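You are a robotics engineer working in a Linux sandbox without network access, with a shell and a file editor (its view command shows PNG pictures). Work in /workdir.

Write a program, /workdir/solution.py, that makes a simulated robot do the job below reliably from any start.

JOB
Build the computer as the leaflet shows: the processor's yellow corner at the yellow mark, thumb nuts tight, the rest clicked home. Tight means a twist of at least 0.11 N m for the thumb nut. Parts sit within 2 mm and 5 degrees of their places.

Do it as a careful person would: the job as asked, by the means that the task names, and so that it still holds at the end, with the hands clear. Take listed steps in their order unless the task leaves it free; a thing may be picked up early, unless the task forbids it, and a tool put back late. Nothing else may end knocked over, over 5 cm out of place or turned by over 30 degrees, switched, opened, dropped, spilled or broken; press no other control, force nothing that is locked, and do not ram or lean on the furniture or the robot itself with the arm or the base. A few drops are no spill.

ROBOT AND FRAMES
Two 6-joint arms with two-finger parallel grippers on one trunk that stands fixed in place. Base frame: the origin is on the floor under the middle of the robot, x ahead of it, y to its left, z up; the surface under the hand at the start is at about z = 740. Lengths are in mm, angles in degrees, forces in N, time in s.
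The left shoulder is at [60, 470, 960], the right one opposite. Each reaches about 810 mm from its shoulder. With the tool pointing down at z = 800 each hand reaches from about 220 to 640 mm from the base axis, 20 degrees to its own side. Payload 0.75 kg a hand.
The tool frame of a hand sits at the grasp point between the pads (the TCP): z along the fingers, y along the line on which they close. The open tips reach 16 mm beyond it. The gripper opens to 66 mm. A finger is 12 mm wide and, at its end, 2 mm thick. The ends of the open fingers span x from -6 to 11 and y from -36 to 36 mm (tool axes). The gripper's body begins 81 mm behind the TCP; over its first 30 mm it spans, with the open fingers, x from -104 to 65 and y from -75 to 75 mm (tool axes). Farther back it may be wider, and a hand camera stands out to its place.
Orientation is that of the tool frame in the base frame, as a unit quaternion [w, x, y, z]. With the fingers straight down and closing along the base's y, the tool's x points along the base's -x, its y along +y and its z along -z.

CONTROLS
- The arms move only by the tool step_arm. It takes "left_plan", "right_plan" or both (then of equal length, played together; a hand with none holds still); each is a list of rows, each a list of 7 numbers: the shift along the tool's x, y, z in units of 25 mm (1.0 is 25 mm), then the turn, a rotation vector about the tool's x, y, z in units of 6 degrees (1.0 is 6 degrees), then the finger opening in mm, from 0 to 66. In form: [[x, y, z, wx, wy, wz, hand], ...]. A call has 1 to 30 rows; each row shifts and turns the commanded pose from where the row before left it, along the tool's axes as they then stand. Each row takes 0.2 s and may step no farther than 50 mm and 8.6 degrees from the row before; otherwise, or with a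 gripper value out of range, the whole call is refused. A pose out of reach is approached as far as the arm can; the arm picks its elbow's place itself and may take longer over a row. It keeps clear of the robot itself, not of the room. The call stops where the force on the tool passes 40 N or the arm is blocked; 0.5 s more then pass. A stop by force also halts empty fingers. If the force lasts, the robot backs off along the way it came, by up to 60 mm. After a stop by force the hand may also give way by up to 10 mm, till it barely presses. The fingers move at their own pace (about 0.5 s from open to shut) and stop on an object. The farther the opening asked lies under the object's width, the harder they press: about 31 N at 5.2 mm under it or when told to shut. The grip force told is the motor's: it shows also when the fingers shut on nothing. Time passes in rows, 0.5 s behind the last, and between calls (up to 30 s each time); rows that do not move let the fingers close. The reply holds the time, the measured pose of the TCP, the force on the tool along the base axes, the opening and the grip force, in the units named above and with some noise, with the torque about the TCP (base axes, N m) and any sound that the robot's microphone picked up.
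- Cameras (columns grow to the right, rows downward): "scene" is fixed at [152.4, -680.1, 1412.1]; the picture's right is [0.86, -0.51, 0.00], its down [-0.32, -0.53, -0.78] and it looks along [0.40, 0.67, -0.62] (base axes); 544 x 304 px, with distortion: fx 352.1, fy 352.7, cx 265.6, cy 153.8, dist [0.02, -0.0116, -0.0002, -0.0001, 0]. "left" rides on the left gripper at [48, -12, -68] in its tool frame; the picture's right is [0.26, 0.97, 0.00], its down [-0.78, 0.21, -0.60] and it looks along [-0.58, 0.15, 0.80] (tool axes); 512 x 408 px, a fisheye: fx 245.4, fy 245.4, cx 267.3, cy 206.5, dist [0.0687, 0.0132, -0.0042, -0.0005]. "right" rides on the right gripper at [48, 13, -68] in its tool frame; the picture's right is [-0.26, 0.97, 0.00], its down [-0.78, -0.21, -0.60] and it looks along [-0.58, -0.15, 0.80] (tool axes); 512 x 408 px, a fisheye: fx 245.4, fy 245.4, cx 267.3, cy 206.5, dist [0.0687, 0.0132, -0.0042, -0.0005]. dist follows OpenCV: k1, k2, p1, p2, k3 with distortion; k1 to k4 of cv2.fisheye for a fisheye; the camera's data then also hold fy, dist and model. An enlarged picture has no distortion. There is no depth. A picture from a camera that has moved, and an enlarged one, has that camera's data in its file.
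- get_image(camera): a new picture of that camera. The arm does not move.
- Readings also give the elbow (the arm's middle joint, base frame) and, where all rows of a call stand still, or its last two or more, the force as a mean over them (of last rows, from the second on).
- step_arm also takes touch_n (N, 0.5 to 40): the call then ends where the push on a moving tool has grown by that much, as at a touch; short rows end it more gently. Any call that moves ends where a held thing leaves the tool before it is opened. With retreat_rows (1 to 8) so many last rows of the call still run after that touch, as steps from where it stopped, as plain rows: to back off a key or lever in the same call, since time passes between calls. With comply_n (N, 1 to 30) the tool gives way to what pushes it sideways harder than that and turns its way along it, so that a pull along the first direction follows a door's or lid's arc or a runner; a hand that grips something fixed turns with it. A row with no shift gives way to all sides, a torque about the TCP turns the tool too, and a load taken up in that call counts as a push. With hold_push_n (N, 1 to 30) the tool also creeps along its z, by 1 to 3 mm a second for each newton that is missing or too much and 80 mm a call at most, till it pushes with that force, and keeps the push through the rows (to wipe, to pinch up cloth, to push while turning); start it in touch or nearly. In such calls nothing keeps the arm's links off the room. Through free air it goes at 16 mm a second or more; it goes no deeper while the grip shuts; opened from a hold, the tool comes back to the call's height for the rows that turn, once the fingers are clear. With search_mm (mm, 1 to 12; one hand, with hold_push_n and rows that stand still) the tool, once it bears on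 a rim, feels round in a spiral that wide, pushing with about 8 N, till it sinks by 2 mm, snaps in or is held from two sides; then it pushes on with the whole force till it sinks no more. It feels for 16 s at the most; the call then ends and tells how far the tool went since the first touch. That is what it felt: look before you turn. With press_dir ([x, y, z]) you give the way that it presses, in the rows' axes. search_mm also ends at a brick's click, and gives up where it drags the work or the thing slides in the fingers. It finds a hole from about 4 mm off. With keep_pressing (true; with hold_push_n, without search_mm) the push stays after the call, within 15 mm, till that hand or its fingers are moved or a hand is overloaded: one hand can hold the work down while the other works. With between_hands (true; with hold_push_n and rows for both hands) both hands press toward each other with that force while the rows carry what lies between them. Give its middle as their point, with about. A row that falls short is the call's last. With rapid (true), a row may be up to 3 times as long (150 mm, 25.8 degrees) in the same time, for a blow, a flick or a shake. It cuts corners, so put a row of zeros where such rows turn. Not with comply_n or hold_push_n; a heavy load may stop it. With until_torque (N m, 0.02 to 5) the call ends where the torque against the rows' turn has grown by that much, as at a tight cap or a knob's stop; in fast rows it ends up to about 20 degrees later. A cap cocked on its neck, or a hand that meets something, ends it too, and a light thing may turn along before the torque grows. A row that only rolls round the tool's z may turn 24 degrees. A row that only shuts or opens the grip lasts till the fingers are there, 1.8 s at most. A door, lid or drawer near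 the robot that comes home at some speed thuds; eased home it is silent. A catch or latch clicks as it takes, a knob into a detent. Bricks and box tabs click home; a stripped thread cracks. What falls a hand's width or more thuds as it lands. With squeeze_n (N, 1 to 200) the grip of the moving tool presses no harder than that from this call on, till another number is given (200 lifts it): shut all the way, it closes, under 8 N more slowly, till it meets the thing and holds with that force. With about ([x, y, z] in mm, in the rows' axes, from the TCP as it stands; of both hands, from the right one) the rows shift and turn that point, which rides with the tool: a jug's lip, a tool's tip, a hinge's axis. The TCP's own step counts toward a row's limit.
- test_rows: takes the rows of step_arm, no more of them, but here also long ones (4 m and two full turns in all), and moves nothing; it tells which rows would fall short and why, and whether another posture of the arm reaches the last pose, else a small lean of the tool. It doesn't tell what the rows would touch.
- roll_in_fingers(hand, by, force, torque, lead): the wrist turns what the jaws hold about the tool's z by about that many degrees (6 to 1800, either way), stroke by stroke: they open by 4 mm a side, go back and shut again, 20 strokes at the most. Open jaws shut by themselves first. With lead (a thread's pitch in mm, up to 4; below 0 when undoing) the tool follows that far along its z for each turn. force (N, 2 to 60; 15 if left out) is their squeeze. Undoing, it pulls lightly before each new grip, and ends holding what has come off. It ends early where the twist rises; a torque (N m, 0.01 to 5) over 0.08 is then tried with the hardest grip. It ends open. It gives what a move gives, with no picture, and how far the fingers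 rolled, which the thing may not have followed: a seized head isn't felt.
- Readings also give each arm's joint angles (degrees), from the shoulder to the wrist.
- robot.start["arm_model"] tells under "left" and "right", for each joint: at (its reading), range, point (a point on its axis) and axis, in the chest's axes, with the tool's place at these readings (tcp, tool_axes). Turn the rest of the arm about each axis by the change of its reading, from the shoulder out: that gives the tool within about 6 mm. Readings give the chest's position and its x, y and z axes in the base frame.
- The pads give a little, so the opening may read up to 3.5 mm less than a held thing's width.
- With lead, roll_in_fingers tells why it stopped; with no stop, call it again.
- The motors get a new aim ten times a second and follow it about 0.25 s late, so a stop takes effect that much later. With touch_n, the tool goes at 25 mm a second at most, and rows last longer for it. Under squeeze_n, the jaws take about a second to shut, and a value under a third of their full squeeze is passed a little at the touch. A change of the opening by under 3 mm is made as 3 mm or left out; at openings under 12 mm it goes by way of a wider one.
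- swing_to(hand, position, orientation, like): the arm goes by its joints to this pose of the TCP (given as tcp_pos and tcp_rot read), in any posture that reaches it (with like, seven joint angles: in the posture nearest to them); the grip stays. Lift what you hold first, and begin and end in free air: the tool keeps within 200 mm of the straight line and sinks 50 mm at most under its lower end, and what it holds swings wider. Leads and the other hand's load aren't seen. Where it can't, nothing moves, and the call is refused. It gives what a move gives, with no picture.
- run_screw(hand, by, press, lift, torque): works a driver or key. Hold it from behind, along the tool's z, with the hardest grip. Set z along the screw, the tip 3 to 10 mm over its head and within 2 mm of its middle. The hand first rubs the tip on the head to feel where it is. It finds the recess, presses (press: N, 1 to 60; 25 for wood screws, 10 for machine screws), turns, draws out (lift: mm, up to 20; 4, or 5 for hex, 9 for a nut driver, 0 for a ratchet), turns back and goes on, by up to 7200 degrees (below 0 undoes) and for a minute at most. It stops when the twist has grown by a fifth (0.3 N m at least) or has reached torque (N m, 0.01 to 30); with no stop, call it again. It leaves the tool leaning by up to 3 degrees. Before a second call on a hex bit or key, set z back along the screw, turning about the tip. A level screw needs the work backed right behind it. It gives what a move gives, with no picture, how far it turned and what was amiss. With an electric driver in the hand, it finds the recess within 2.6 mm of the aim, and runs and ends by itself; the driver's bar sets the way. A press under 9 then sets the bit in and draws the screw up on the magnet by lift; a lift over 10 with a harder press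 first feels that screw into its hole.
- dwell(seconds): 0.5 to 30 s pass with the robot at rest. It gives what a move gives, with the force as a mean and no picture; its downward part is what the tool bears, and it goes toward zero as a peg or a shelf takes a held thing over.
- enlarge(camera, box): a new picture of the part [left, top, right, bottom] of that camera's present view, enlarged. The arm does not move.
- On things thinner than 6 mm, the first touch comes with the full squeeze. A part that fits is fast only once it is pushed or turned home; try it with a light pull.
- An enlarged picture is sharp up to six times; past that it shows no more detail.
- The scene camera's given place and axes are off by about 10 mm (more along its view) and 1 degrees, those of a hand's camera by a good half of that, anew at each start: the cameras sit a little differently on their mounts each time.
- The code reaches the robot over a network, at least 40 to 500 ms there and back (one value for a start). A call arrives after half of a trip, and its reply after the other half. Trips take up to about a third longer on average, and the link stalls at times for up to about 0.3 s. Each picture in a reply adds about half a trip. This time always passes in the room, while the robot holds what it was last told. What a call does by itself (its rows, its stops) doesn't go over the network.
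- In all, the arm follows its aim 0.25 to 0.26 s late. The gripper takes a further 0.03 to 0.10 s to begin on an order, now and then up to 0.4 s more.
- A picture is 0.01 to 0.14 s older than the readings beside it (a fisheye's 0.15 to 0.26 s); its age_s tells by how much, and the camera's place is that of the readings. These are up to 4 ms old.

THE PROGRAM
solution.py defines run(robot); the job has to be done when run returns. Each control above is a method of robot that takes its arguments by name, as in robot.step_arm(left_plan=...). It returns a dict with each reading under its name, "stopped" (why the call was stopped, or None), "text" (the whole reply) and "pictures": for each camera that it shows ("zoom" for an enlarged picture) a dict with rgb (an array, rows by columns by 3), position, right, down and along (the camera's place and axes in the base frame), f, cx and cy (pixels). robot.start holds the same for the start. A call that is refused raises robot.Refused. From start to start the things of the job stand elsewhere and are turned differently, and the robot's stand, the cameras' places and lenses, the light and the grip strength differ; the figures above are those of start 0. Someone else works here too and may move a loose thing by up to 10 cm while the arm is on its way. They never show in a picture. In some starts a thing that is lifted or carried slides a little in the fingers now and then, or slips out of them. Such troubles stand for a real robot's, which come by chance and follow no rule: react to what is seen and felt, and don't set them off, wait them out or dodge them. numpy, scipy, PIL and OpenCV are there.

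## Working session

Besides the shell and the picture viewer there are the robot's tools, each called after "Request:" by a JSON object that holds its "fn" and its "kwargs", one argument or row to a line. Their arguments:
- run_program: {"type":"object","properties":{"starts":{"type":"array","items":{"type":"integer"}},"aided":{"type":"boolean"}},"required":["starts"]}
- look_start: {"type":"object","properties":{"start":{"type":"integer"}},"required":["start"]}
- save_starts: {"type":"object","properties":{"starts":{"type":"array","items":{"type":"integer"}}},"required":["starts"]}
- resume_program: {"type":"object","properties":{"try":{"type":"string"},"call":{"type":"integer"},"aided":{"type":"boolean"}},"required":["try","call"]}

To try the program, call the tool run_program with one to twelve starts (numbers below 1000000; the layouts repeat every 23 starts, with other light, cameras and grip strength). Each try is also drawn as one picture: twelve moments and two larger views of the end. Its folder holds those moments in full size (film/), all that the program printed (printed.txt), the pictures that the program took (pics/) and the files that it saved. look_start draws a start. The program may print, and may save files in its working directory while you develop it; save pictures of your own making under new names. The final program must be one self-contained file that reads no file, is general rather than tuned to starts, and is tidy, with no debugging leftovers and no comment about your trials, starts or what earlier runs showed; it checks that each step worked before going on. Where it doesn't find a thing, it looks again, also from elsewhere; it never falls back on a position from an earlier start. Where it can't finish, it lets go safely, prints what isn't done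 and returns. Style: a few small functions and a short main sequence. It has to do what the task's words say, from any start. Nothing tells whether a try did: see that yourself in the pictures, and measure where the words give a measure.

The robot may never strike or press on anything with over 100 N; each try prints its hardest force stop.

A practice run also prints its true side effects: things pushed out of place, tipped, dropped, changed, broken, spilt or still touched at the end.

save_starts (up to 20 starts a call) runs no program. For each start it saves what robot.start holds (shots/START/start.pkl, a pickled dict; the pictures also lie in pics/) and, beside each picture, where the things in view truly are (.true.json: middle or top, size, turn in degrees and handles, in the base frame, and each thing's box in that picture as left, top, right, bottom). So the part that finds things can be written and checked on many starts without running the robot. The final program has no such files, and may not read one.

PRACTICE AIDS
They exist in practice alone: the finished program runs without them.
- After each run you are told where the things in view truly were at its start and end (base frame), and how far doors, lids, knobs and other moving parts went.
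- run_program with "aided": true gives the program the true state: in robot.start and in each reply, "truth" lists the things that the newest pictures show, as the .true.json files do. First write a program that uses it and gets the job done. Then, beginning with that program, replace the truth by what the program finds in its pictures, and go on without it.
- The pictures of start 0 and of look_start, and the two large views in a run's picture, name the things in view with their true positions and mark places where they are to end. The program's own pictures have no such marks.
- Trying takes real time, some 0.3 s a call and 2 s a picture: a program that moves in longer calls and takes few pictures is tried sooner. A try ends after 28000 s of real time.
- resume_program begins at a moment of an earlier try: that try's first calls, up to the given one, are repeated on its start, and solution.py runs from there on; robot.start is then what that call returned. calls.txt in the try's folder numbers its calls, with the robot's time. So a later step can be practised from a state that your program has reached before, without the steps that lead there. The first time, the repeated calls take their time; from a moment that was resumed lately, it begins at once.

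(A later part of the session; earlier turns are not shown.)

```bash
cd /workdir/dev/src; cat h_skills.py i_screw.py k_main.py
```

```text
# ---------------------------------------------------------------- picking and placing

def begin(scene):
    """Find the kit and each camera's place in the first pictures."""
    shots = [Shot(arm.sample, arm.tool @ arm.eye) for arm in scene.arms]
    for arm, shot in zip(scene.arms, shots):
        scene.calibrate_eye(arm, [shot])
        shot.pose = arm.tool @ arm.eye
    scene.find_kit(shots)
    for arm, shot in zip(scene.arms, shots):
        for _ in range(2):
            shot.pose = arm.tool @ arm.eye
            scene.locate(arm, [shot])
        snap('begin', [shot])


SURVEY = ((-100, 300, -10, 0, 0), (60, 270, -10, 30, 70), (-110, 90, -45, 10, -80), (60, 60, -45, 35, 0))


def survey(scene):
    """Look over the whole bench with both hands."""
    shots = []
    for arm in scene.arms:
        side = np.sign(SHOULDER[arm.side][1])
        for x, y, azimuth, tilt, roll in SURVEY:
            travel(scene, arm, viewpoint(arm, np.array([x, y * side, 0]), azimuth * side, tilt, roll * side, 300))
            shots += scene.look(arm)
            snap('survey', shots[-1:]); say(arm.errors[:11], arm.margin(arm.tool))
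    return shots


def take_stock(scene, shots):
    """Check which parts are where the kit keeps them, and search the shots for the others."""
    for part in scene.parts[1:]:
        part.seen = spot(scene, part, shots, anywhere=False)
    for part in scene.parts[1:]:
        if not part.seen:
            spot(scene, part, shots)


def study(scene, part):
    """Measure a part from two sides, starting from a rough idea of its place; tells whether it is there."""
    shots, rays = [], []
    for _ in range(4):
        arm = approach(scene, part, lambda azimuth, tilt: abs(tilt - 30) / 60
                       + sum(max(0, 2 - angle(ray, aimed(azimuth, tilt)[:, 2]) / 25) for ray in rays))
        before = part.middle
        shots += scene.look(arm, part.middle, part.shape.radius + 15)
        snap('study', shots[-2:])
        if not spot(scene, part, shots):
            return False
        rays = rays * bool(np.linalg.norm(part.middle - before) < 15) + [unit(part.middle - shots[-1].pose[:3, 3])]
        for spread in ([4, 4, 4, 8, 8, 8], [1.5, 1.5, 1.5, 3, 3, 3]):
            fit = scene.fit(part, shots[-4:], np.array(spread) * np.repeat([1, min(1, 45 / part.shape.radius)], 3))
            part.pose = fit.move @ part.pose if fit.good else part.pose
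        part.level()
        say('study', fit.score, part.middle, part.pose[:3, 2], heading(part.pose[:3, 0]))
        if len(rays) > 1 and fit.score > 0.55:
            return True
    return fit.good


def find(scene, part):
    """Find a loose part where it was last seen, or else anywhere on the bench."""
    if part.seen and study(scene, part):
        return
    part.seen = False
    if not (spot(scene, part, survey(scene)) and study(scene, part)):
        part.seen = False
        raise Trouble('the %s is not to be seen' % part.kind.name)


def close_in(scene, arm, part, grasp):
    """Bring the open fingers round a part, with a look at each stage."""
    arm.opening = gape(grasp)
    travel(scene, arm, shifted(part.pose @ grasp.pose, 45 * Z))
    for height, spread in ((20, [3, 3, 0.5, 0.7, 0.7, 3]), (0, [1, 1, 0.3, 0.3, 0.3, 1])):
        shots = scene.look(arm, part.middle, part.shape.radius, without=[part])
        fit, _ = scene.measure(part, shots, np.diag(spread) ** 2)
        say('pick look', fit.score, fit.change); snap('pick', shots)
        if fit.score < 0.45 or (height and not spot(scene, part, shots[:1], anywhere=False)):
            part.sure = False
            raise Trouble('the %s is not where it was' % part.kind.name)
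        arm.move(shifted(part.pose @ grasp.pose, height * Z), 6)


def grab(arm, tool, width):
    ok = arm.settle(shifted(tool, 0.4 * Z), within=(1.0, 0.9, 1.0), tries=8)
    say('at grasp', ok, gap(arm.tool, tool))
    arm.grip(0)
    say('gripped', arm.width, gap(arm.tool, tool), arm.force)
    if not width - 4.5 < arm.width < width + 1.5:
        raise Trouble('the fingers did not close as they should')


def pick(scene, arm, part, grasp):
    """Grip a part, lift it and see how it sits in the fingers."""
    close_in(scene, arm, part, grasp)
    part.rested, part.sure = part.pose, False
    grab(arm, part.pose @ grasp.pose, grasp.width)
    arm.held, arm.grasp = part, Grasp(grasp.pose, grasp.width)
    arm.grasp.pose = inv(part.pose) @ arm.tool
    arm.move(shifted(arm.tool, 25 * Z), 5)
    ok = scene.measure_held(arm, [scene.look(arm, part.middle, part.shape.radius)])
    say('lifted', ok, arm.width, gap(arm.grasp.pose @ frame(PINCH), grasp.pose @ frame(PINCH)), arm.force)


def foot(arm):
    """Where the held part's foot is in the tool frame."""
    return inv(arm.grasp.pose)[:3, 3]


def sight(scene, arm, goal, host):
    """Measure the held part against what it goes into, with both cameras."""
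    part = arm.held
    point, radius = (part.middle + goal[:3, 3]) / 2, part.shape.radius + 12
    own = scene.look(arm, point, radius, close=[host])
    good = scene.measure_held(arm, [scene.look(scene.other(arm), point, radius, close=[host]), own])
    say('sight', good, gap(part.pose, goal), gap(arm.grasp.pose @ frame(PINCH), arm.grasp.meant @ frame(PINCH)))
    return good


def align(scene, arm, goal, host, height):
    """Bring the held part to some height over its goal, by sight."""
    askew = np.clip(40 / arm.held.shape.radius, 0.4, 1.2)
    for _ in range(4):
        sight(scene, arm, goal, host)
        hover = shifted(arm.held.like(goal), height * Z)
        miss = gap(arm.held.pose, hover)
        if np.hypot(*miss[:2]) < 1.5 and -2 < miss[2] < 3 and np.abs(miss[3:]).max() < askew:
            return
        if np.linalg.norm(miss[:3]) > 5:
            arm.move(shifted(hover, 1.5 * Z) @ arm.grasp.pose, 4)
        ok = arm.settle(hover @ arm.grasp.pose, foot(arm), (1, 1.5, 0.8 * askew), 4)
        say(' settled', ok, gap(arm.held.pose, hover))


def lodged(part, goal, seat):
    """Whether a part is so far into its seat that it can stand there alone."""
    *aside, height = gap(part.pose, goal)[:3]
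    return height < seat.inside and np.hypot(*aside) < (2 if height < 1.5 else 1)


def click_home(arm, point, most):
    for push in range(8, most + 1, 6):
        if not arm.clicked:
            arm.press(point, -push * Z)
            say('press', push, apply(arm.tool, point), arm.force, arm.width, arm.q[1])
    return arm.clicked


def insert(scene, arm, seat, goal, host):
    """Peck the held part into its seat, with a fresh look now and then."""
    part, rng = arm.held, np.random.default_rng(len(SAY))
    arm.clicked, rim = False, seat.entry
    for peck in range(24):
        if peck % 4 == 0:
            align(scene, arm, goal, host, rim + 5)
            goal = part.like(goal)
        aim = shifted(goal, np.r_[rng.normal(size=2) * min(0.03 * peck, 0.4), 0])
        left = arm.lower(aim @ arm.grasp.pose, foot(arm), rim)
        say('peck', peck, gap(part.pose, goal), arm.force)
        if left < seat.inside + 1 or arm.clicked:
            if click_home(arm, foot(arm), seat.force):
                return
            arm.press(foot(arm), -4 * Z)
            if sight(scene, arm, goal, host) and lodged(part, goal, seat):
                return
        arm.relax(foot(arm))
        rim = seat.entry if peck % 4 == 3 or left > seat.entry - 3 else max(left, min(seat.entry, 5))
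        arm.move(shifted(goal, (rim + (5 if rim == seat.entry else 3)) * Z) @ arm.grasp.pose, 4, free=rim == seat.entry)
    raise Trouble('the %s does not go into its place' % part.kind.name)


def push_home(scene, part, seat, host):
    """Click a part home with shut fingertips on its top."""
    top = apply(part.pose, [0, 0, part.kind.top])
    options = []
    for arm, azimuth, tilt, roll in product(scene.arms, range(-180, 180, 15), range(0, 46, 15), (0, 180)):
        R = aimed(azimuth, tilt, roll)
        tip = np.array([2.8 - 4.5 * np.sign(R[2, 0]) * (tilt > 0), 0, 15.5])
        tool = frame(top - R @ tip, R)
        options.append((reach_cost(arm, tool, 4) + tilt / 120, arm, tool, tip))
    for cost, arm, tool, tip in sorted(options, key=lambda option: option[0]):
        if cost < np.inf and room(scene, arm, shifted(tool, -4 * Z), 0, {part: shifted(part.pose, -8 * Z)}) > 1:
            break
    else:
        raise Trouble('no finger reaches the %s' % part.kind.name)
    say('push', arm.side, cost, angle(tool[:3, 2], -Z))
    arm.opening, arm.clicked = 0, False
    travel(scene, arm, shifted(tool, 15 * Z))
    scene.look(arm, top, 40, close=[host])
    arm.settle(shifted(tool, 6 * Z), tip, (1, 2, 2))
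    arm.lower(shifted(tool, -2 * Z), tip, 2)
    clicked = click_home(arm, tip, seat.force + 6)
    arm.relax(tip)
    arm.move(shifted(arm.tool, 30 * Z), 5)
    return clicked


def release(arm):
    arm.relax(foot(arm))
    arm.held = None
    arm.grip(gape(arm.grasp))
    arm.move(shifted(arm.tool, 30 * Z), 5)


def inspect(scene, arm, part, host):
    """Measure a part that has been let go, with both cameras."""
    prior, good = np.diag([1.5, 1.5, 2, 2, 2, 2]) ** 2, False
    for eye in (scene.other(arm), arm):
        shots = scene.look(eye, part.middle, part.shape.radius + 10, close=[host])
        fit, prior = scene.measure(part, shots, prior)
        good |= fit.good
        snap('inspect %.2f' % fit.score, shots)
    return good


def set_down(scene, arm, pose):
    """Put the held part down on the bench."""
    part = arm.held
    travel(scene, arm, shifted(pose, 14 * Z) @ arm.grasp.pose)
    scene.measure_held(arm, [scene.look(arm, part.middle, part.shape.radius + 12)])
    arm.settle(shifted(pose, 6 * Z) @ arm.grasp.pose, foot(arm), (2, 1.5, 1.2), 4)
    arm.lower(shifted(pose, -3 * Z) @ arm.grasp.pose, foot(arm), 0)
    release(arm)
    part.pose = pose
    part.level()


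def plan_carry(scene, seat, part):
    """The carry that takes a part to its seat, after a change of hands or grasp if that is needed."""
    carry = Carry(scene, part, part.pose, scene.goal(seat), seat.force)
    if carry.cost > 4 and part.kind.rest is not None:
        first = plan_relay(scene, part, scene.goal(seat), seat.force, min(carry.cost - 1.5, 15))
        if first:
            say('relay', carry.cost, first.cost, first.arm.side, untwist(first.end))
            pick(scene, first.arm, part, first.grasp)
            set_down(scene, first.arm, first.end)
            find(scene, part)
            carry = Carry(scene, part, part.pose, scene.goal(seat), seat.force)
    if carry.cost == np.inf:
        part.sure = False
        raise Trouble('no hand can take the %s to its place' % part.kind.name)
    return carry


def install(scene, seat, part):
    """Fetch a part and put it into its seat, while the other hand's camera watches."""
    host, carry = scene.named(seat.host)[0], plan_carry(scene, seat, part)
    arm, watcher, grasp, place = carry.arm, scene.other(carry.arm), carry.grasp, inv(host.pose) @ carry.end
    say('INSTALL', part.kind.name, arm.side, carry.cost, untwist(grasp.pose), angle(grasp.pose[:3, 2], -Z), arm.margin(carry.end @ grasp.pose))
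    hover = shifted(carry.end, (seat.entry + 5) * Z)
    watch(scene, watcher, part, hover, hover @ grasp.pose, part.pose @ grasp.pose)
    post = watcher.q
    pick(scene, arm, part, grasp)
    travel(scene, arm, shifted(host.pose @ place, (seat.entry + 14) * Z) @ arm.grasp.pose)
    if np.abs(watcher.q - post).max() > 5:
        watch(scene, watcher, part, hover, hover @ grasp.pose, arm.tool)
    insert(scene, arm, seat, host.pose @ place, host)
    part.clicked = arm.clicked
    release(arm)
    part.pose = part.like(scene.goal(seat))
    good = inspect(scene, arm, part, host)
    say('DONE', part.kind.name, good, arm.clicked, gap(part.pose, part.like(scene.goal(seat))))
    if not good and not part.clicked:
        raise Trouble('the %s is not to be seen in its place' % part.kind.name)


# ---------------------------------------------------------------- thumb nuts

PITCH, RUN, STRIDE = 0.8, 4.7, 7


def plan_strokes(scene, nut, seat):
    """The hand, and the longest sweep of grasps round a nut's head that it can make clockwise."""
    best = (0,)
    for arm, tilt, roll in product(scene.arms, (0, 15, 25, 35, 45, 55, 65), (0, 180)):
        R = [aimed(azimuth, tilt, roll) for azimuth in range(180, -360, -STRIDE)]
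        tools = [frame(seat[:3, 3] + 37 * Z - turn @ PINCH, turn) for turn in R]
        sweep = []
        for tool, margin in zip(tools, [min(arm.margin(tool), arm.margin(shifted(tool, 20 * Z))) for tool in tools]):
            fits = margin > 2 and room(scene, arm, tool, 32, {nut: seat}) > 1
            sweep = sweep + [tool] if fits else []
            worth = min(len(sweep), 26) - tilt / 30
            if worth > best[0]:
                best = worth, arm, sweep[-26:]
    return best[1:]


def screw(scene, nut, seat, height):
    """Turn a nut down its stud, stroke by stroke, until the fingers slip on it."""
    arm, sweep = plan_strokes(scene, nut, seat)
    say('strokes', arm.side, len(sweep) * STRIDE, angle(sweep[0][:3, 2], -Z))
    arm.opening = 32
    travel(scene, arm, shifted(sweep[len(sweep) // 2], 30 * Z))
    snap('screw', scene.look(arm, nut.middle, 35))
    arm.move(shifted(sweep[len(sweep) // 2], height * Z), 5)
    done, twists, tight = 0, [], False
    while done < (height / PITCH + 3) * 360 and not tight:
        lift = max(0, height - PITCH * done / 360) * Z
        back = [arm.solve(shifted(tool, lift)) for tool in sweep[:(len(sweep) if done else len(sweep) // 2)][::-1]]
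        arm.follow(back + back[-1:], opening=32)
        miss = arm.miss(shifted(sweep[0], lift), PINCH)
        if done < 360:
            arm.settle(shifted(sweep[0], lift), within=(1, 1.5, 2))
        arm.follow([arm.solve(shifted(tool, lift - Z)) for tool in sweep + sweep[-1:]], False, opening=0)
        done += STRIDE * (len(sweep) - 1)
        twists.append(arm.moment[2])
        say(done, miss, arm.miss(shifted(sweep[-1], lift), PINCH), arm.moment, arm.force, arm.width)
        if arm.width < 10:
            raise Trouble('the thumb nut is not on its stud')
        tight = done > (height / PITCH + 0.4) * 360 and min(twists[-2:]) > np.median(twists[:len(twists) // 2 + 1]) + 0.06
    arm.grip(32)
    arm.move(shifted(arm.tool, 30 * Z), 6)
    return arm, tight


# ---------------------------------------------------------------- the job

def recover(scene, trouble):
    """Put back what a hand still holds, and draw the open hands clear."""
    print('Trouble: %s.' % trouble); say('TROUBLE', trouble); snap('trouble')
    for arm in scene.arms:
        for _ in range(3):
            try:
                arm.swing(arm.q + arm.slack(arm.q).mean(0))
                if arm.held:
                    arm.move(shifted(arm.tool, 30 * Z), 5)
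                    set_down(scene, arm, arm.held.rested)
                elif arm.tool[2, 3] < 120:
                    arm.grip(arm.width + 11 if arm.opening == 0 and arm.width > 2 else arm.opening)
                    arm.move(shifted(arm.tool, 40 * Z), 5)
                break
            except Trouble:
                continue


def choose(scene, steps):
    """Of the parts that fit the first of these steps, the one that leaves the easiest ones for the later steps."""
    seats = [seat for seat in steps if seat.name == steps[0].name]
    parts = [part for part in scene.named(steps[0].name) if not part.fitted]
    costs = {(seat, part): min(Carry(scene, part, part.pose, scene.goal(seat), seat.force, 6).cost, 6) if part.seen else 9
             for seat in seats for part in parts if len(parts) > 1}
    return min(permutations(parts), key=lambda order: sum(
        costs.get(pair, 0) * (1.1 if pair[0] is steps[0] else 1) for pair in zip(seats, order)))[0]


def misfit(part, goal):
    """How far a part's foot is beside and above a goal, and how far the corners are off for its lean."""
    goal = part.like(goal)
    *aside, height = gap(part.pose, goal)[:3]
    return np.hypot(*aside), height, np.linalg.norm(gap(part.pose, goal)[3:])


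def in_seat(scene, seat, part):
    """Whether a part is in its seat, but for a last push or turn."""
    aside, height, lean = misfit(part, scene.goal(seat))
    if seat.force or part.kind.name == 'thumb nut':
        return part.clicked or (aside < 2.5 and height < seat.inside + 1 and lean < 8)
    return aside < 2 and height < 1.6 and lean < 3.5


def secure(scene, seat, part):
    """Tighten a part or click it home, and check that it is."""
    host, goal = scene.named(seat.host)[0], part.like(scene.goal(seat))
    if part.kind.name == 'thumb nut':
        goal = shifted(goal, -RUN * Z)
        arm, tight = screw(scene, part, goal, np.clip(misfit(part, goal)[1] + 1.5, 0, RUN))
        part.pose = goal
        seen = inspect(scene, arm, part, host)
        say('screwed', tight, seen, misfit(part, goal))
        if not (seen and misfit(part, goal)[1] < (2.5 if tight else 1)):
            raise Trouble('the thumb nut is not down')
    elif seat.force and not part.clicked and not push_home(scene, part, seat, host):
        raise Trouble('the %s does not click' % part.kind.name)
    part.pose, part.sure, part.fitted = goal, True, True


def do_step(scene, steps):
    """Do the first of these steps; after any trouble, look afresh and go on from what is there."""
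    seat, part = steps[0], choose(scene, steps)
    for _ in range(6):
        try:
            if not part.sure:
                find(scene, part)
            if not in_seat(scene, seat, part):
                install(scene, seat, part)
            if not in_seat(scene, seat, part):
                raise Trouble('the %s does not sit right' % seat.name)
            secure(scene, seat, part)
            return True
        except Trouble as trouble:
            recover(scene, trouble)
    return False
```

```bash
cd /workdir/dev/src; cat f_scene.py f_search.py j_drag.py
```

```text
# ---------------------------------------------------------------- the scene as the robot knows it

FLOOR = np.diag([0.02, 0.02, 0.02, 0.004, 0.004, 0.004])


class Scene:
    """The bench, the parts and both arms, kept in line with the hand cameras' pictures."""

    def __init__(self, robot):
        self.robot = robot
        self.bench, self.leaflet = Body(BENCH, frame()), Body(LEAFLET, frame())
        self.parts = [Part(kind, home) for kind in KINDS.values() for home in kind.homes]
        self.arms = [Arm(robot, side) for side in SHOULDER]

    def other(self, arm):
        return self.arms[arm is self.arms[0]]

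    def named(self, name):
        return [part for part in self.parts if part.kind.name == name]

    def hands(self):
        return [body for arm in self.arms for body in arm.bodies()]

    def things(self):
        return [self.bench, self.leaflet] + [part for part in self.parts if part.seen]

    def marks(self, without=()):
        return [self.bench] + [part for part in self.parts if part.sure and part not in without]

    def pictures(self, arm, point=None, radius=None):
        """The whole view of a hand's camera at rest, and an enlarged one of a ball round a point."""
        arm.call('dwell', seconds=0.5)
        wide, found = Shot(arm.sample, arm.tool @ arm.eye), []
        if point is not None and wide.inside(wide.project(point), 20):
            half = np.clip(wide.f[0] * radius / np.linalg.norm(point - wide.pose[:3, 3]), 40, 130)
            middle = np.clip(wide.project(point), half, wide.size - half)
            reply = self.robot.enlarge(camera=arm.side, box=[int(v) for v in (*(middle - half), *(middle + half))])
            found = [reply['pictures']['zoom']]
        found.insert(0, self.robot.get_image(camera=arm.side)['pictures'][arm.side])
        return [Shot(picture, wide.pose) for picture in found]

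    def locate(self, arm, shots, marks=None, search=True):
        """Find the camera among the things whose places are sure, and learn the arm's errors from that."""
        marks = marks or self.marks()
        others = self.hands() + [body for body in self.things() if body not in marks]
        for widen in (1.3, 3) if search else (1.3,):
            H, tool = arm.sensitivity(), arm.tool
            spread = widen * np.linalg.cholesky(H @ arm.doubt @ H.T + np.diag([1, 1, 1, 0.1, 0.1, 0.1]))
            fit = Fit(shots, marks, others, frame(tool[:3, 3]), spread, search)
            if fit.score > 0.45 and fit.count > 60:
                arm.learn(inv(fit.move) @ tool, 4 * fit.doubt + FLOOR)
                break
        for shot in shots:
            shot.pose, shot.hands = arm.tool @ arm.eye, self.hands()
        if arm.held:
            arm.held.pose = arm.tool @ inv(arm.grasp.pose)
        return fit.score > 0.45

    def look(self, arm, point=None, radius=45, without=(), close=None):
        """Take a whole picture and an enlarged one; the things in `close` have the last word on the camera's place."""
        shots = self.pictures(arm, point, radius)
        self.locate(arm, shots[:1], self.marks(without))
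        if len(shots) > 1:
            shots[1].pose = shots[0].pose
            self.locate(arm, shots, close or self.marks(without), search=False)
        return shots

    def build(self):
        return [part for part in self.parts if part.fitted]

    def goal(self, seat):
        return self.named(seat.host)[0].pose @ seat.at

    def track_build(self, arm, spread=3):
        """The plate slides on the mat when it is pushed: follow it with all that is on it."""
        build, shots = self.build(), self.pictures(arm)
        self.locate(arm, shots, self.marks(build))
        others = self.hands() + [body for body in self.things() if body not in build]
        fit = Fit(shots, build, others, frame(build[0].middle), spread * np.array([1, 1, 0.01, 0.005, 0.005, 0.4]))
        for part in build if fit.good else ():
            part.pose = fit.move @ part.pose
        say('build', fit.score, fit.change, untwist(build[0].pose)); snap('build', shots)
        return fit.good

    def calibrate_eye(self, arm, shots):
        """Find where the camera sits on its hand from the outline of the open fingers."""
        for spread in ([5, 5, 6, 0.4, 0.4, 0.4], [3, 3, 4, 0.3, 0.3, 0.3]):
            for shot in shots:
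                shot.pose = arm.tool @ arm.eye
            fit = Fit(shots, arm.bodies()[:2], [], shots[0].pose, spread)
            arm.eye = inv(arm.tool) @ inv(fit.move) @ shots[0].pose

    def find_kit(self, shots):
        """Shift the kit under the first pictures until its colours match them."""
        xs, ys = np.meshgrid(np.arange(-200, 200, 14.0), np.arange(-440, 440, 14.0))
        eye = np.array([0, 0, 5000.0])
        rays = unit(np.c_[xs.ravel(), ys.ravel(), np.zeros(xs.size)] - eye)
        depth, _, _, colour = cast([self.bench] + self.parts, eye, rays)
        points, model = eye + rays * depth[:, None], hue(colour)
        shifts = np.array([(x, y, 0) for x in range(-120, 121, 10) for y in range(-180, 181, 10)], float)
        total = np.zeros(len(shifts))
        for shot in shots:
            pixels = shot.project(points + shifts[:, None])
            seen = lookup(cv2.GaussianBlur(shot.rgb, (0, 0), 4), pixels)
            w = (shot.inside(pixels) & (seen.max(-1) > 55))[..., None]
            a, b = (w * (v - (w * v).sum(1, keepdims=True) / (1 + w.sum(1, keepdims=True))) for v in (hue(seen), model))
            total += (a * b).sum((1, 2)) / np.sqrt(((a * a).sum((1, 2)) + 3) * ((b * b).sum((1, 2)) + 3))
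        for arm in self.arms:
            arm.errors[BASE] -= shifts[total.argmax()]

    def fit(self, part, shots, spread, at=None):
        others = self.hands() + [body for body in self.things() if body is not part]
        return Fit(shots, [part], others, frame(part.middle if at is None else at), spread)

    def measure(self, part, shots, prior, at=None):
        """Correct a part's pose from one camera's shots, which tell its distance poorly.

        `prior` is the covariance of its error about a point; returns the fit and what is left of that.
        """
        base = frame(part.middle if at is None else at)
        fit = self.fit(part, shots, 1.5 * np.linalg.cholesky(prior), base[:3, 3])
        if not fit.good:
            return fit, prior
        sight = np.r_[unit(part.middle - shots[0].pose[:3, 3]), 0, 0, 0]
        gain = prior @ np.linalg.inv(prior + 4 * fit.doubt + 3 * FLOOR + 6 * np.outer(sight, sight))
        part.pose = base @ twist(gain @ fit.change) @ inv(base) @ part.pose
        return fit, prior - gain @ prior

    def measure_held(self, arm, views):
        """Measure how a part sits in the fingers, from the shots of one or two cameras."""
        tool = arm.tool
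        arm.grasp.square()
        for slip in (1, 3):
            arm.held.pose, good = tool @ inv(arm.grasp.pose), False
            axes = np.kron(np.eye(2), tool[:3, :3]) * [1.5 * slip, 0.6, 1.5 * slip, 0.8, 2.5 * slip, 0.8]
            doubt = axes @ axes.T
            for shots in views:
                fit, doubt = self.measure(arm.held, shots, doubt, apply(tool, PINCH))
                good |= fit.good and fit.score > 0.5
                snap('held %.2f' % fit.score, shots)
            if good:
                arm.grasp.pose = inv(arm.held.pose) @ tool
                break
        arm.held.pose = tool @ inv(arm.grasp.pose)
        return good


# ---------------------------------------------------------------- finding loose parts by their colours

RESTS = rot(np.array([0 * X, 0 * X, 90 * X, -90 * X, 90 * Y, -90 * Y]))
CELL, CORNER, TABLE = 3, np.array([-222, -450]), np.array([(-214, -414), (176, 414)])
ABSENT = -0.15


def likeness(seen, meant):
    """How much tones look like those that are meant, from 0 to 1; hue matters most, then its depth, least the shade."""
    shade = (seen - meant).mean(-1, keepdims=True)
    off, tint = seen - meant - shade, meant - meant.mean(-1, keepdims=True)
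    depth, along = np.linalg.norm(tint, axis=-1), (off * unit(tint)).sum(-1)
    across = (off ** 2).sum(-1) - along ** 2
    return np.nan_to_num(np.exp(-(along / (0.16 + 0.4 * depth)) ** 2 - across / (0.16 + 0.2 * depth) ** 2 - shade[..., 0] ** 2))


class Evidence:
    """How much more each spot of a shot looks like each colour of a kind of part than like the known things."""

    def __init__(self, shot, kind, things):
        self.shot, self.kind, self.step = shot, kind, 3
        rgb = cv2.blur(shot.rgb, (3, 3))[1::3, 1::3].astype(np.float32)
        pixels = np.dstack(np.indices(rgb.shape[:2])[::-1]) * 3.0 + 1
        depth, index, _, colour = cast(things + shot.hands, shot.pose[:3, 3], shot.rays(pixels.reshape(-1, 2)))
        self.depth, colour = np.where(shot.inside(pixels), depth.reshape(rgb.shape[:2]), 0), colour.reshape(rgb.shape)
        plain = (index.reshape(rgb.shape[:2]) < len(things)) & (colour.max(-1) > 60) & (self.depth > 0)
        tones = tone(rgb * (np.median(colour[plain] / (rgb[plain] + 1), axis=0) if plain.sum() > 300 else 1))
        colour[np.isnan(colour[..., 0])] = WOOD
        usual = np.max([likeness(tones, np.roll(tone(colour), d, (0, 1))) for d in ((0, 0), (0, 1), (1, 0), (0, -1), (-1, 0))], 0)
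        like = np.array([likeness(tones, tone(c)) for c in kind.palette])
        self.maps = 0.7 * like + 0.3 * like.max(0) - np.maximum(usual, 0.3)

    def spots(self, points):
        """Row and column of some points, and whether they are in plain view."""
        pixels = self.shot.project(points)
        column, row = np.moveaxis(np.clip(pixels // 3, 0, np.array(self.depth.shape[::-1]) - 1).astype(int), -1, 0)
        far = np.linalg.norm(points - self.shot.pose[:3, 3], axis=-1)
        return row, column, self.shot.inside(pixels) & (far < self.depth[row, column] + 8)

    def weigh(self, poses):
        """For each pose: the evidence under the part's outline, and that outline's area, as shares of its surface."""
        points, normals, colours = self.kind.dots
        eyes = np.einsum('nji,nj->ni', poses[:, :3, :3], self.shot.pose[:3, 3] - poses[:, :3, 3])
        facing = np.maximum((unit(eyes[:, None] - points) * normals).sum(-1), 0) / len(points)
        row, column, seen = self.spots(points @ poses[:, :3, :3].swapaxes(1, 2) + poses[:, None, :3, 3])
        return np.array([(facing * seen * self.maps[colours, row, column]).sum(1), (facing * seen).sum(1)])


def presence(views, pose):
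    """The mean evidence for a part at a pose: clearly above zero if it is there."""
    evidence, area = sum((view.weigh(pose[None])[:, 0] for view in views), np.zeros(2))
    return evidence / (area + 0.03)


def relief(things):
    """The height of the known things over a grid."""
    grid = np.moveaxis(np.indices((140, 301)), 0, -1) * CELL + CORNER
    eye = np.array([0, 0, 9000.0])
    rays = unit(np.c_[grid.reshape(-1, 2), np.zeros(grid.size // 2)] - eye)
    height = np.nan_to_num(eye[2] + rays[:, 2] * cast(things, eye, rays)[0], neginf=-8)
    return np.dstack([grid, height.reshape(grid.shape[:2])])


def rested(kind, ground, places, turns):
    """Poses with the part's middle over some places, let down till they touch; and how far each stands off the ground."""
    points = (kind.hull - kind.shape.middle) @ turns.swapaxes(1, 2)
    cells = np.clip(((points[..., :2] + places[:, None] - CORNER) / CELL).round(), 0, np.array(ground.shape[:2]) - 1).astype(int)
    above = points[..., 2] - ground[cells[..., 0], cells[..., 1], 2]
    poses = np.tile(np.eye(4), (len(turns), 1, 1))
    poses[:, :3, :3], poses[:, :3, 3] = turns, np.c_[places, -above.min(1)] - turns @ kind.shape.middle
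    return poses, above.mean(1) - above.min(1)


def blobs(views, kind, ground):
    """The places where the shots agree best that there is something of a part's colours."""
    total = np.zeros(ground.shape[:2], np.float32)
    for view, height in product(views, (0.5, 1)):
        row, column, seen = view.spots(ground + height * min(kind.shape.middle * 2 - 2 * kind.shape.low.min(0)) * Z)
        total += seen * np.maximum(view.maps.max(0)[row, column], -0.15)
    total = cv2.GaussianBlur(total, (0, 0), kind.shape.radius / 4 / CELL)
    total *= ((ground[..., :2] > TABLE[0]) & (ground[..., :2] < TABLE[1])).all(-1)
    peaks = (total == cv2.dilate(total, np.ones((9, 9)))) & (total > max(0.03, 0.3 * total.max()))
    return ground[peaks][np.argsort(-total[peaks])[:4], :2]


def search(views, kind, ground, place):
    """The resting pose near a place that explains the shots best."""
    rng, count = np.random.default_rng(0), 1500
    places = place + rng.normal(size=(count, 2)) * kind.shape.radius / 4
    turns = rot(np.outer(rng.uniform(0, 360, count), Z)) @ RESTS[rng.integers(len(RESTS), size=count)]
    for size in (1, 1, 0.6, 0.4, 0.25, 0.15, 0):
        places = np.clip(places, *TABLE)
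        poses, height = rested(kind, ground, places, turns)
        evidence, area = sum(view.weigh(poses) for view in views)
        score = evidence - area.mean() * (0.012 * height - 0.01 * turns[:, 2, 2])
        best = np.argsort(-score)[:30 if size > 0.5 else 8]
        parents = np.r_[best, rng.choice(best, 300)]
        scatter = size * rng.normal(size=(len(parents), 5)) * (np.arange(len(parents)) >= len(best))[:, None]
        places, turns = places[parents] + 3 * scatter[:, :2], rot(scatter[:, 2:] * [7, 7, 10]) @ turns[parents]
    return score[best[0]], poses[best[0]]


def spot(scene, part, shots, anywhere=True):
    """Look for a part in some shots, first where it is thought to be; tells whether it shows."""
    things = [thing for thing in scene.things() if thing is not part]
    views = [Evidence(shot, part.kind, things) for shot in shots]
    say('spot', part.kind.name, part.seen and presence(views, part.pose))
    if part.seen and presence(views, part.pose) > ABSENT:
        return True
    part.sure = False
    if anywhere:
        ground = relief(things)
        found = [search(views, part.kind, ground, place) for place in blobs(views, part.kind, ground)]
        pose = max(found, key=lambda option: option[0])[1] if found else part.pose
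        if found and presence(views, pose) > 0.02:
            part.pose, part.seen = pose, True
            part.level()
            say('found', presence(views, pose), part.middle, part.pose[:3, 2])
            return True
    return False


# ---------------------------------------------------------------- drawing the plate within reach

RUB_RADIUS, LEEWAY = 130, 38


def strayed(pose):
    return np.linalg.norm(apply(pose, PLATE.middle) - PLATE.middle)


def plate_poses(scene, limit):
    """The poses within a distance from its first place to which the plate can slide without meeting anything."""
    plate = scene.parts[0]
    points = np.vstack([FIXTURES] + [apply(part.pose, part.kind.skin) for part in scene.parts if part.seen and not part.fitted])
    points = points[(points[:, 2] < 30) & (np.abs(points[:, 1] - 25) < 250)]
    poses = [turned(frame((x, y, 0)), Z * turn, PLATE.middle + [x, y, 0])
             for turn, x, y in product(range(-6, 19, 6), range(-44, 1, 4), range(-34, 77, 10))]
    return [pose for pose in poses if strayed(pose) <= limit
            and all(PLATE.distance(apply(inv(between(plate.pose, pose, share)), points), 4).min() > 3 for share in (1, 0.6))]


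def handle_costs(scene, pose):
    """What it costs to draw the plate to a pose with each hand and grasp: the pull has to turn it as wanted."""
    plate = scene.parts[0]
    shift, turn = apply(pose, PLATE.middle) - plate.middle, np.radians(gap(pose, plate.pose)[5])
    levers = (plate.pose @ plate.kind.tools @ [*PINCH, 1])[:, :3] - plate.middle
    way = np.hypot(np.linalg.norm(shift), RUB_RADIUS * turn) + 1e-6
    awry = (RUB_RADIUS ** 2 * turn - np.cross(levers, shift)[:, 2]) / way
    return np.array([(reach_cost(arm, plate.pose @ plate.kind.tools) + reach_cost(arm, pose @ plate.kind.tools)) / 2
                     + (awry / 40) ** 2 + np.linalg.norm(shift) / 150 + abs(turn) * 2 for arm in scene.arms])


def prospects(scene, steps, poses):
    """What some steps will cost with the plate at each of some poses."""
    plate, before, total = scene.parts[0], {}, 0
    for seat in steps:
        part = next(part for part in scene.named(seat.name) if not part.fitted and part not in before)
        kind, rooms, ends = part.kind, Rooms(scene, part), part.kind.alike(scene.goal(seat))
        fetch = np.array([[reach_cost(arm, part.pose @ kind.tools)] for arm in scene.arms])
        fetch = np.minimum(fetch, 5 if kind.rest is None else 1.5) + kind.costs
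        if kind.turns is ANY_TURN:
            ends, fetch = ends[:1], 0
        tools = ends[:, None] @ kind.tools
        tables = [fetch + np.array([reach_cost(arm, pose @ inv(plate.pose) @ tools.reshape(-1, 4, 4), seat.force / 10)
                                    .reshape(len(ends), -1) for arm in scene.arms]) for pose in poses]
        costs = np.minimum(cheapest(tables, lambda a, e, g: rooms(a, ends[e], g), 9)[0], 9)
        total = total + costs + np.maximum(costs - 3, 0)
        before[part], part.pose = part.pose, ends[0]
    for part, pose in before.items():
        part.pose = pose
    return total


def plan_drag(scene, steps, limit):
    """The hand, grasp and new pose of the plate that make some steps easiest, if the gain is worth a drag."""
    plate, poses = scene.parts[0], plate_poses(scene, limit)
    rooms = Rooms(scene, plate)
    costs, how = cheapest([handle_costs(scene, pose) for pose in poses], lambda a, g: rooms(a, plate.pose, g), 4)
    poses, how, costs = np.array(poses)[costs < 4], how[costs < 4], costs[costs < 4]
    now, *then = prospects(scene, steps, [plate.pose, *poses]) + [1.5 * (strayed(pose) > LEEWAY) for pose in (plate.pose, *poses)]
    if len(poses) and (strayed(plate.pose) > limit + 6 or min(then + costs) < now - 2):
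        best = np.argmin(then + costs)
        say('DRAG', now, then[best], costs[best], apply(poses[best], PLATE.middle) - PLATE.middle, rotvec(poses[best])[2], how[best][0], apply(plate.kind.tools[how[best][1]], PINCH))
        return scene.arms[how[best][0]], plate.kind.grasps[how[best][1]], poses[best]


def drag(scene, arm, grasp, pose):
    """Draw the plate over the mat, and see where it has got to."""
    plate, build = scene.parts[0], scene.build()
    arm.opening = gape(grasp)
    travel(scene, arm, shifted(plate.pose @ grasp.pose, 35 * Z))
    snap('handle', scene.look(arm, apply(plate.pose @ grasp.pose, PINCH), 50, close=build))
    arm.move(plate.pose @ grasp.pose, 6)
    grab(arm, plate.pose @ grasp.pose, grasp.width)
    start = arm.tool
    try:
        arm.haul(pose @ inv(plate.pose) @ start)
    finally:
        *shift, _ = apply(arm.tool, PINCH) - apply(start, PINCH)
        for part in build:
            part.pose = shifted(turned(part.pose, gap(arm.tool, start)[5] * Z, apply(start, PINCH)), [*shift, 0])
    arm.grip(gape(grasp))
    arm.move(shifted(arm.tool, 35 * Z), 6)
    arm = approach(scene, plate, lambda azimuth, tilt: tilt / 60)
    for spread in (10, 2):
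        scene.track_build(arm, spread)


def bring_within_reach(scene, steps, limit):
    for _ in range(3):
        plan = plan_drag(scene, steps, limit)
        if not plan:
            return
        try:
            drag(scene, *plan)
        except Trouble as trouble:
            recover(scene, trouble)
```

```bash
cd /workdir/dev/src; cat g_plan.py; cd ..; cat h.py x8.py build.py xc.py ed.py
```

```text
# ---------------------------------------------------------------- planning

TIP_SKIN, ROOT_SKIN, PALM_SKIN = Shape(FINGER[:1]).skin(4), Shape(FINGER[1:]).skin(10), PALM.skin(12)
FIXTURES = Shape(BENCH.solids[4:]).skin(6)
BALL = unit([(x, y, z) for x in (-1, 0, 1) for y in (-1, 0, 1) for z in (-1, 0, 1) if x or y or z])


def hand_skin(arm, opening):
    """Points on a hand in the tool frame, and the room that each of them wants."""
    fingers = [(skin + Y * opening / 2) * [1, s, 1] for skin in (TIP_SKIN, ROOT_SKIN) for s in (1, -1)]
    camera = apply(EYES[arm.side], 10.5 * BALL - 11 * Z)
    points = np.vstack(fingers + [camera, PALM_SKIN])
    return points, np.interp(points[:, 2], [-100, -60, 0], [5, 3.5, 0])


def room(scene, arm, tool, opening, moved=None):
    """The room that a hand has to spare at a pose, with some parts put at other poses."""
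    points, wanted = hand_skin(arm, opening)
    points, moved = apply(tool, points), moved or {}
    bodies = [scene.bench, scene.leaflet] + [Body(p.shape, moved.get(p, p.pose)) for p in scene.parts if p.seen or p in moved]
    return min((body.distance(points) - wanted).min() for body in bodies)


def headroom(scene, arm, tool):
    """The room round a hand and its load on the way somewhere."""
    points = hand_skin(arm, arm.width)[0][::3]
    if arm.held:
        points = np.vstack([points, apply(inv(arm.grasp.pose), arm.held.kind.skin)])
    points = apply(tool, points)
    bodies = [scene.bench, scene.leaflet] + [p for p in scene.parts if p.seen and p is not arm.held]
    return min(body.distance(points).min() for body in bodies)


def gape(grasp):
    """How far to open the fingers round a part."""
    return min(OPEN, grasp.width + 11)


def reach_cost(arm, tools, spare=0):
    """What it costs to work at one or many poses: infinite out of reach, more near the joints' limits or leaning."""
    margin = np.minimum(arm.margin(tools), arm.margin(shifted(tools, 25 * Z)) + 2)
    lean = np.arccos(np.clip(-tools[..., 2, 2], -1, 1))
    return np.where(margin > 0, 3 * np.exp((spare - np.maximum(margin, 0)) / 2.5) + 0.25 * lean * (1 + lean ** 2), np.inf)


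def room_cost(scene, arm, part, pose, grasp):
    spare = np.inf
    for lift, opening in ((0, gape(grasp)), (14, gape(grasp)), (0, grasp.width + 1)):
        moved = {part: pose if opening > grasp.width + 1 else shifted(pose, -999 * Z)}
        spare = min(spare, room(scene, arm, shifted(pose @ grasp.pose, lift * Z), opening, moved))
        if spare <= 0:
            return np.inf
    return 2 * np.exp(-spare)


def elbow_room(scene, arm, q, other_q=None):
    """The room between an arm and the other one."""
    other = scene.other(arm)
    balls = other.balls(other.q if other_q is None else other_q)
    return (np.linalg.norm(arm.balls(q)[:, None] - balls, axis=2) - RADII - RADII[:, None]).min()


def travel(scene, arm, goal, shoo=True):
    """Carry a hand to a pose, high enough to clear everything."""
    start = arm.tool
    for height in np.arange(min(start[2, 3], goal[2, 3]), 330, 15):
        high = [shifted(T, Z * max(0, height - T[2, 3])) for T in (start, goal)]
        ends = arm.solve(high[0], arm.q), arm.solve(high[1])
        count = int(max(np.abs(ends[1] - ends[0]).max() / 7, np.linalg.norm(gap(*high)[:3]) / 30)) + 2
        across = list(np.linspace(*ends, count))
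        if all(headroom(scene, arm, arm.true(q)) > 24 for q in across):
            break
    down = [arm.solve(between(high[1], goal, s), ends[1]) for s in np.linspace(0, 1, int((high[1] - goal)[2, 3] / 15) + 2)]
    if shoo and not scene.other(arm).held and min(elbow_room(scene, arm, q) for q in across + down) < 25:
        park(scene, scene.other(arm))
    if high[0][2, 3] > start[2, 3] + 1:
        arm.follow(arm.line(start, high[0], 15)[:-2])
    arm.swing(arm.q + arm.slack(arm.q).mean(0))
    if min(abs(q[4]) for q in across) < 12:
        for q in across[4::5] + across[-1:]:
            arm.swing(q + arm.slack(q).mean(0))
        across = []
    arm.follow(across + down)


def park(scene, arm):
    side = np.sign(SHOULDER[arm.side][1])
    travel(scene, arm, frame(arm.shoulder + [230, -60 * side, 20], aimed(-15 * side, 0)), shoo=False)


def viewpoint(arm, point, azimuth, tilt, roll, distance):
    """The tool pose from which a hand's camera sees a point just past the fingers."""
    R = aimed(azimuth, tilt, roll) @ rot(18 * Y)
    return frame(point - distance * aimed(azimuth, tilt)[:, 2] - R @ arm.eye[:3, 3], R)


def visible(scene, camera, points, other, q, without):
    """The share of some points that a camera can see past the other arm, at these joint angles, and the parts."""
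    rays, far = unit(points - camera), np.linalg.norm(points - camera, axis=1)
    bodies = other.bodies(q) + [scene.bench, scene.leaflet] + [p for p in scene.parts if p.seen and p not in without]
    balls = other.balls(q)[:16] - camera
    along = np.clip(rays @ balls.T, 0, far[:, None])
    hidden = ((balls ** 2).sum(1) - 2 * along * (rays @ balls.T) + along ** 2 < RADII[:16] ** 2).any(1)
    return np.mean((cast(bodies, camera, rays)[0] > far - 1) & ~hidden)


def vantage(scene, arm, part, pose, dislike, trip=()):
    """The cost and pose of a hand's best view of a part at a pose, clear of the other arm's joint angles in `trip`."""
    points, point = apply(pose, part.kind.skin[::max(1, len(part.kind.skin) // 60)]), apply(pose, part.shape.middle)
    other, options = scene.other(arm), []
    for azimuth, tilt, roll, distance in product(range(-180, 180, 15), (12, 25, 38, 50, 60), (0, 180), (170, 220, 280, 340)):
        tool = viewpoint(arm, point, azimuth, tilt, roll, distance + part.shape.radius / 2)
        if arm.margin(tool) > 4:
            q = arm.solve(tool)
            options.append((distance / 400 + dislike(azimuth, tilt) + np.abs(q - arm.q).max() / 400, tool, q))
    best = np.inf, None
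    for cost, tool, q in sorted(options, key=lambda option: option[0]):
        if cost < best[0] and all(elbow_room(scene, arm, q, at) > 35 for at in trip) and headroom(scene, arm, tool) > 28:
            cost += 3 * (1 - visible(scene, (tool @ arm.eye)[:3, 3], points, other, trip[0] if trip else other.q, [part]))
            best = min(best, (cost, tool), key=lambda option: option[0])
    return best


def approach(scene, part, dislike):
    """Take the hand that can see a part best to where it does."""
    views = [(*vantage(scene, arm, part, part.pose, dislike), arm) for arm in scene.arms]
    _, tool, arm = min(views, key=lambda view: view[0])
    if tool is None:
        raise Trouble('no camera gets a view of the %s' % part.kind.name)
    arm.opening = OPEN
    travel(scene, arm, tool)
    return arm


def watch(scene, arm, part, pose, tool, start):
    """Take a free hand to where it sees a part well at a pose, out of the way of the other hand's trip there."""
    other, closing = scene.other(arm), heading(tool[:3, 1])
    trip = [other.solve(tool), other.solve(start), *np.linspace(*(other.solve(shifted(T, 60 * Z)) for T in (tool, start)), 5)]
    _, post = vantage(scene, arm, part, pose, lambda azimuth, tilt: np.sin(np.radians(azimuth - closing)) ** 2 + abs(tilt - 48) / 40, trip)
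    if post is not None:
        arm.opening = OPEN
        travel(scene, arm, post)
        scene.track_build(arm)
        snap('post', scene.look(arm, apply(pose, part.shape.middle), part.shape.radius + 25))


class Rooms:
    """What the lack of room round a part costs for each grasp, worked out only once."""

    def __init__(self, scene, part):
        self.scene, self.part, self.known = scene, part, {}

    def __call__(self, a, pose, g):
        grasp = self.part.kind.grasps[g]
        key = a, ((pose @ grasp.pose).round(1) + 0.0).tobytes()
            self.known[key] = room_cost(self.scene, self.scene.arms[a], self.part, pose, grasp)


def cheapest(tables, extra, limit=15):
    """The least cost in each of some tables, and its index; `extra` adds to an index's cost, and is slow to ask."""
    rows, asked = np.array(tables).reshape(len(tables), -1), set()
    while True:
        fresh = set(rows.argmin(1)[rows.min(1) < limit]) - asked
        if not fresh:
            return np.where(rows.min(1) < limit, rows.min(1), np.inf), np.array(np.unravel_index(rows.argmin(1), np.shape(tables[0]))).T
        for k in fresh:
            rows[:, k] += extra(*np.unravel_index(k, np.shape(tables[0])))
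        asked |= fresh


class Carry:
    """The best hand and grasp for taking a part from one pose to another, or to one that is like it."""

    def __init__(self, scene, part, start, goal, force=0, limit=15):
        kind, rooms, ends = part.kind, Rooms(scene, part), part.kind.alike(goal)
        costs = np.array([[reach_cost(arm, end @ kind.tools, force / 10) for end in ends] for arm in scene.arms])
        costs += [[reach_cost(arm, start @ kind.tools) + kind.costs] for arm in scene.arms]
        costs += np.abs(wrap(np.array(kind.turns)))[:, None] / 900
        (self.cost,), ((a, e, g),) = cheapest(
            [costs], lambda a, e, g: rooms(a, start, g) + (rooms(a, start, g) < limit and rooms(a, ends[e], g)), limit)
        self.arm, self.grasp, self.end = scene.arms[a], kind.grasps[g], ends[e]


def free_spots(scene, part):
    """Some poses in which a part can rest on the near side of the mat, with room round it."""
    kind, rng = part.kind, np.random.default_rng(0)
    points = np.vstack([FIXTURES] + [apply(other.pose, other.kind.skin) for other in scene.parts if other.seen and other is not part])
    points = points[(points[:, 0] < 20) & (points[:, 2] < 45)]
    spots = [frame((x, y, 0), rot(Z * turn)) @ kind.rest for x, y, turn in rng.uniform((-165, -240, 0), (-85, 280, 360), (1500, 3))]
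    feet = kind.hull[apply(kind.rest, kind.hull)[:, 2] < 2]
    return [spot for spot in spots if apply(spot, feet)[:, 0].min() > -172
            and kind.shape.distance(apply(inv(spot), points), 8).min() > 6][:300]


def plan_relay(scene, part, goal, force, limit):
    """The first of two carries by way of a free spot on the mat, if they cost less than the limit."""
    kind, spots = part.kind, free_spots(scene, part)
    ends = [[np.min([reach_cost(arm, end @ kind.tools) for end in kind.alike(pose)[::1 if pose is goal else 99]], 0) + kind.costs
             for pose in (part.pose, goal)] for arm in scene.arms]
    rough = [np.min([reach_cost(arm, spot @ kind.tools) + end for arm, end in zip(scene.arms, ends)], (0, 2)).sum() for spot in spots]
    best = None
    for k in np.argsort(rough)[:25]:
        if rough[k] > limit - (1.5 if best else 0):
            break
        second = Carry(scene, part, spots[k], goal, force, limit)
        first = Carry(scene, part, part.pose, spots[k], 0, limit - second.cost) if second.cost < limit else second
        if first.cost + second.cost < limit:
            limit, best = first.cost + second.cost, first
    return best


# ======== development harness
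import pickle, base64, traceback, time, zlib
np.set_printoptions(precision=2,suppress=True,linewidth=200)
class Counted:
    def __init__(s, robot, n): s._r=robot; s.n=n; s.start=robot.start; s.Refused=robot.Refused; s.last=robot.start; s.t=0; s.truth={}
    def __getattr__(s,k):
        f=getattr(s._r,k)
        def g(**a):
            if k!='test_rows': s.n+=1
            r=f(**a)
            if 'time_s' in r: s.last=r; s.t=r['time_s']
            extra=[l for l in r['text'].split('\n') if l.strip() and not l.startswith(('left_','right_','time_s','chest','left joints allow','right joints allow'))]
            if extra and k not in ('get_image','enlarge'): SAY.append('   #%d %s: '%(s.n,k)+' | '.join(extra)[:260])
            if 'truth' in r: s.truth=r['truth']
            return r
        return g
def get_state(scene):
    ix={id(p):i for i,p in enumerate(scene.parts)}
    arms=[dict({k:v for k,v in vars(a).items() if k not in ('robot','held','grasp','sample')},sample=dict(a.sample,rgb=np.zeros(a.sample['rgb'].shape[:2]+(0,))),held=ix.get(id(a.held)),grasp=dict(vars(a.grasp)) if a.grasp else None) for a in scene.arms]
    parts=[{k:v for k,v in vars(p).items() if k not in ('shape','kind')} for p in scene.parts]
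    rest={k:v for k,v in vars(scene).items() if k not in ('robot','arms','parts','bench','leaflet')}
    return pickle.dumps((arms,parts,rest))
def set_state(blob,robot=None):
    arms,parts,rest=pickle.loads(blob)
    scene=Scene.__new__(Scene); scene.robot=robot; vars(scene).update(rest)
    scene.bench, scene.leaflet = Body(BENCH, frame()), Body(LEAFLET, frame())
    scene.parts=[Part(kind, home) for kind in KINDS.values() for home in kind.homes]
    for p,d in zip(scene.parts,parts): vars(p).update(d)
    scene.arms=[]
    for d in arms:
        a=Arm.__new__(Arm); vars(a).update(d); a.robot=robot
        a.held=None if d['held'] is None else scene.parts[d['held']]
        if d['grasp']: a.grasp=Grasp.__new__(Grasp); vars(a.grasp).update(d['grasp'])
        scene.arms.append(a)
    return scene
LOG=[]; CK={}; G={}
def snap(label,shots=()):
    sc=G['scene']
    LOG.append((sc.robot.n,label,[({k:v for k,v in vars(s).items() if k not in ('slopes','rgb','hands')},cv2.imencode('.jpg',s.rgb,[1,96])[1]) for s in shots],get_state(sc)))
SAY=[]
def say(*a):
    r=G['scene'].robot; SAY.append(' '.join(map(str,['[%d %.0fs]'%(r.n,r.t),*[round(float(x),2) if isinstance(x,(float,np.floating)) else x for x in a]])))
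def checkpoint(name):
    sc=G['scene']
    sc.arms[0].call('dwell',seconds=0.5)
    CK[name]=(sc.robot.n,get_state(sc)); say('checkpoint',name)
def run(robot):
    try:
        if RESUME:
            n,blob=pickle.loads(zlib.decompress(base64.b64decode(RESUME)))
            r=Counted(robot,n); G['scene']=set_state(blob,r)
        else:
            r=Counted(robot,0); G['scene']=Scene(r)
        experiment(G['scene'])
    except Exception: SAY.append(traceback.format_exc(limit=-6)); print(traceback.format_exc(limit=-1)[-200:])
    finally:
        say('end'); open('say.txt','w').write('\n'.join(SAY)+'\n'); pickle.dump(LOG,open('log.pkl','wb')); pickle.dump(CK,open('ck.pkl','wb'))
def experiment(scene):
    begin(scene); take_stock(scene,survey(scene))
    for k,seat in enumerate(STEPS[:LAST]):
        if k in (1,9): bring_within_reach(scene,STEPS[1:9] if k==1 else STEPS[9:],100 if k==1 else LEEWAY)
        ok=do_step(scene,STEPS[k:]); say('STEP',k,ok,'wall %.0f cpu %.0f'%(time.time()-T0,time.process_time())); checkpoint('s%d'%k)
        if not ok: break
    for arm in scene.arms: park(scene,arm)
T0=time.time()
LAST=3
# python build.py experiment.py [run-folder checkpoint]
import sys,glob,pickle,base64,zlib
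src=''.join(open(f).read() for f in sorted(glob.glob('/workdir/dev/src/*.py')))
res=None
if len(sys.argv)>2:
    d=glob.glob('/workdir/runs/%s*'%sys.argv[2])[0]; ck=pickle.load(open(d+'/ck.pkl','rb'))[sys.argv[3]]
    res=base64.b64encode(zlib.compress(pickle.dumps(ck))); print('resume',d.split('/')[-1],'call',ck[0])
open('/workdir/solution.py','w').write(src+open('/workdir/dev/h.py').read()+'RESUME=%r\n'%res+open('/workdir/dev/xc.py').read()+open(sys.argv[1]).read())
import os,re
def start_number(): return int(re.findall(r'\d+',os.getcwd())[-1])
def sub(f,a,b,n=1):
    f='/workdir/dev/'+f
    s=open(f).read(); assert a in s,(f,a); open(f,'w').write(s.replace(a,b,n))
def cut(f,a,b,new):
    f='/workdir/dev/'+f
    s=open(f).read(); i=s.index(a); j=s.index(b,i+1) if b else len(s); open(f,'w').write(s[:i]+new+s[j:])
```

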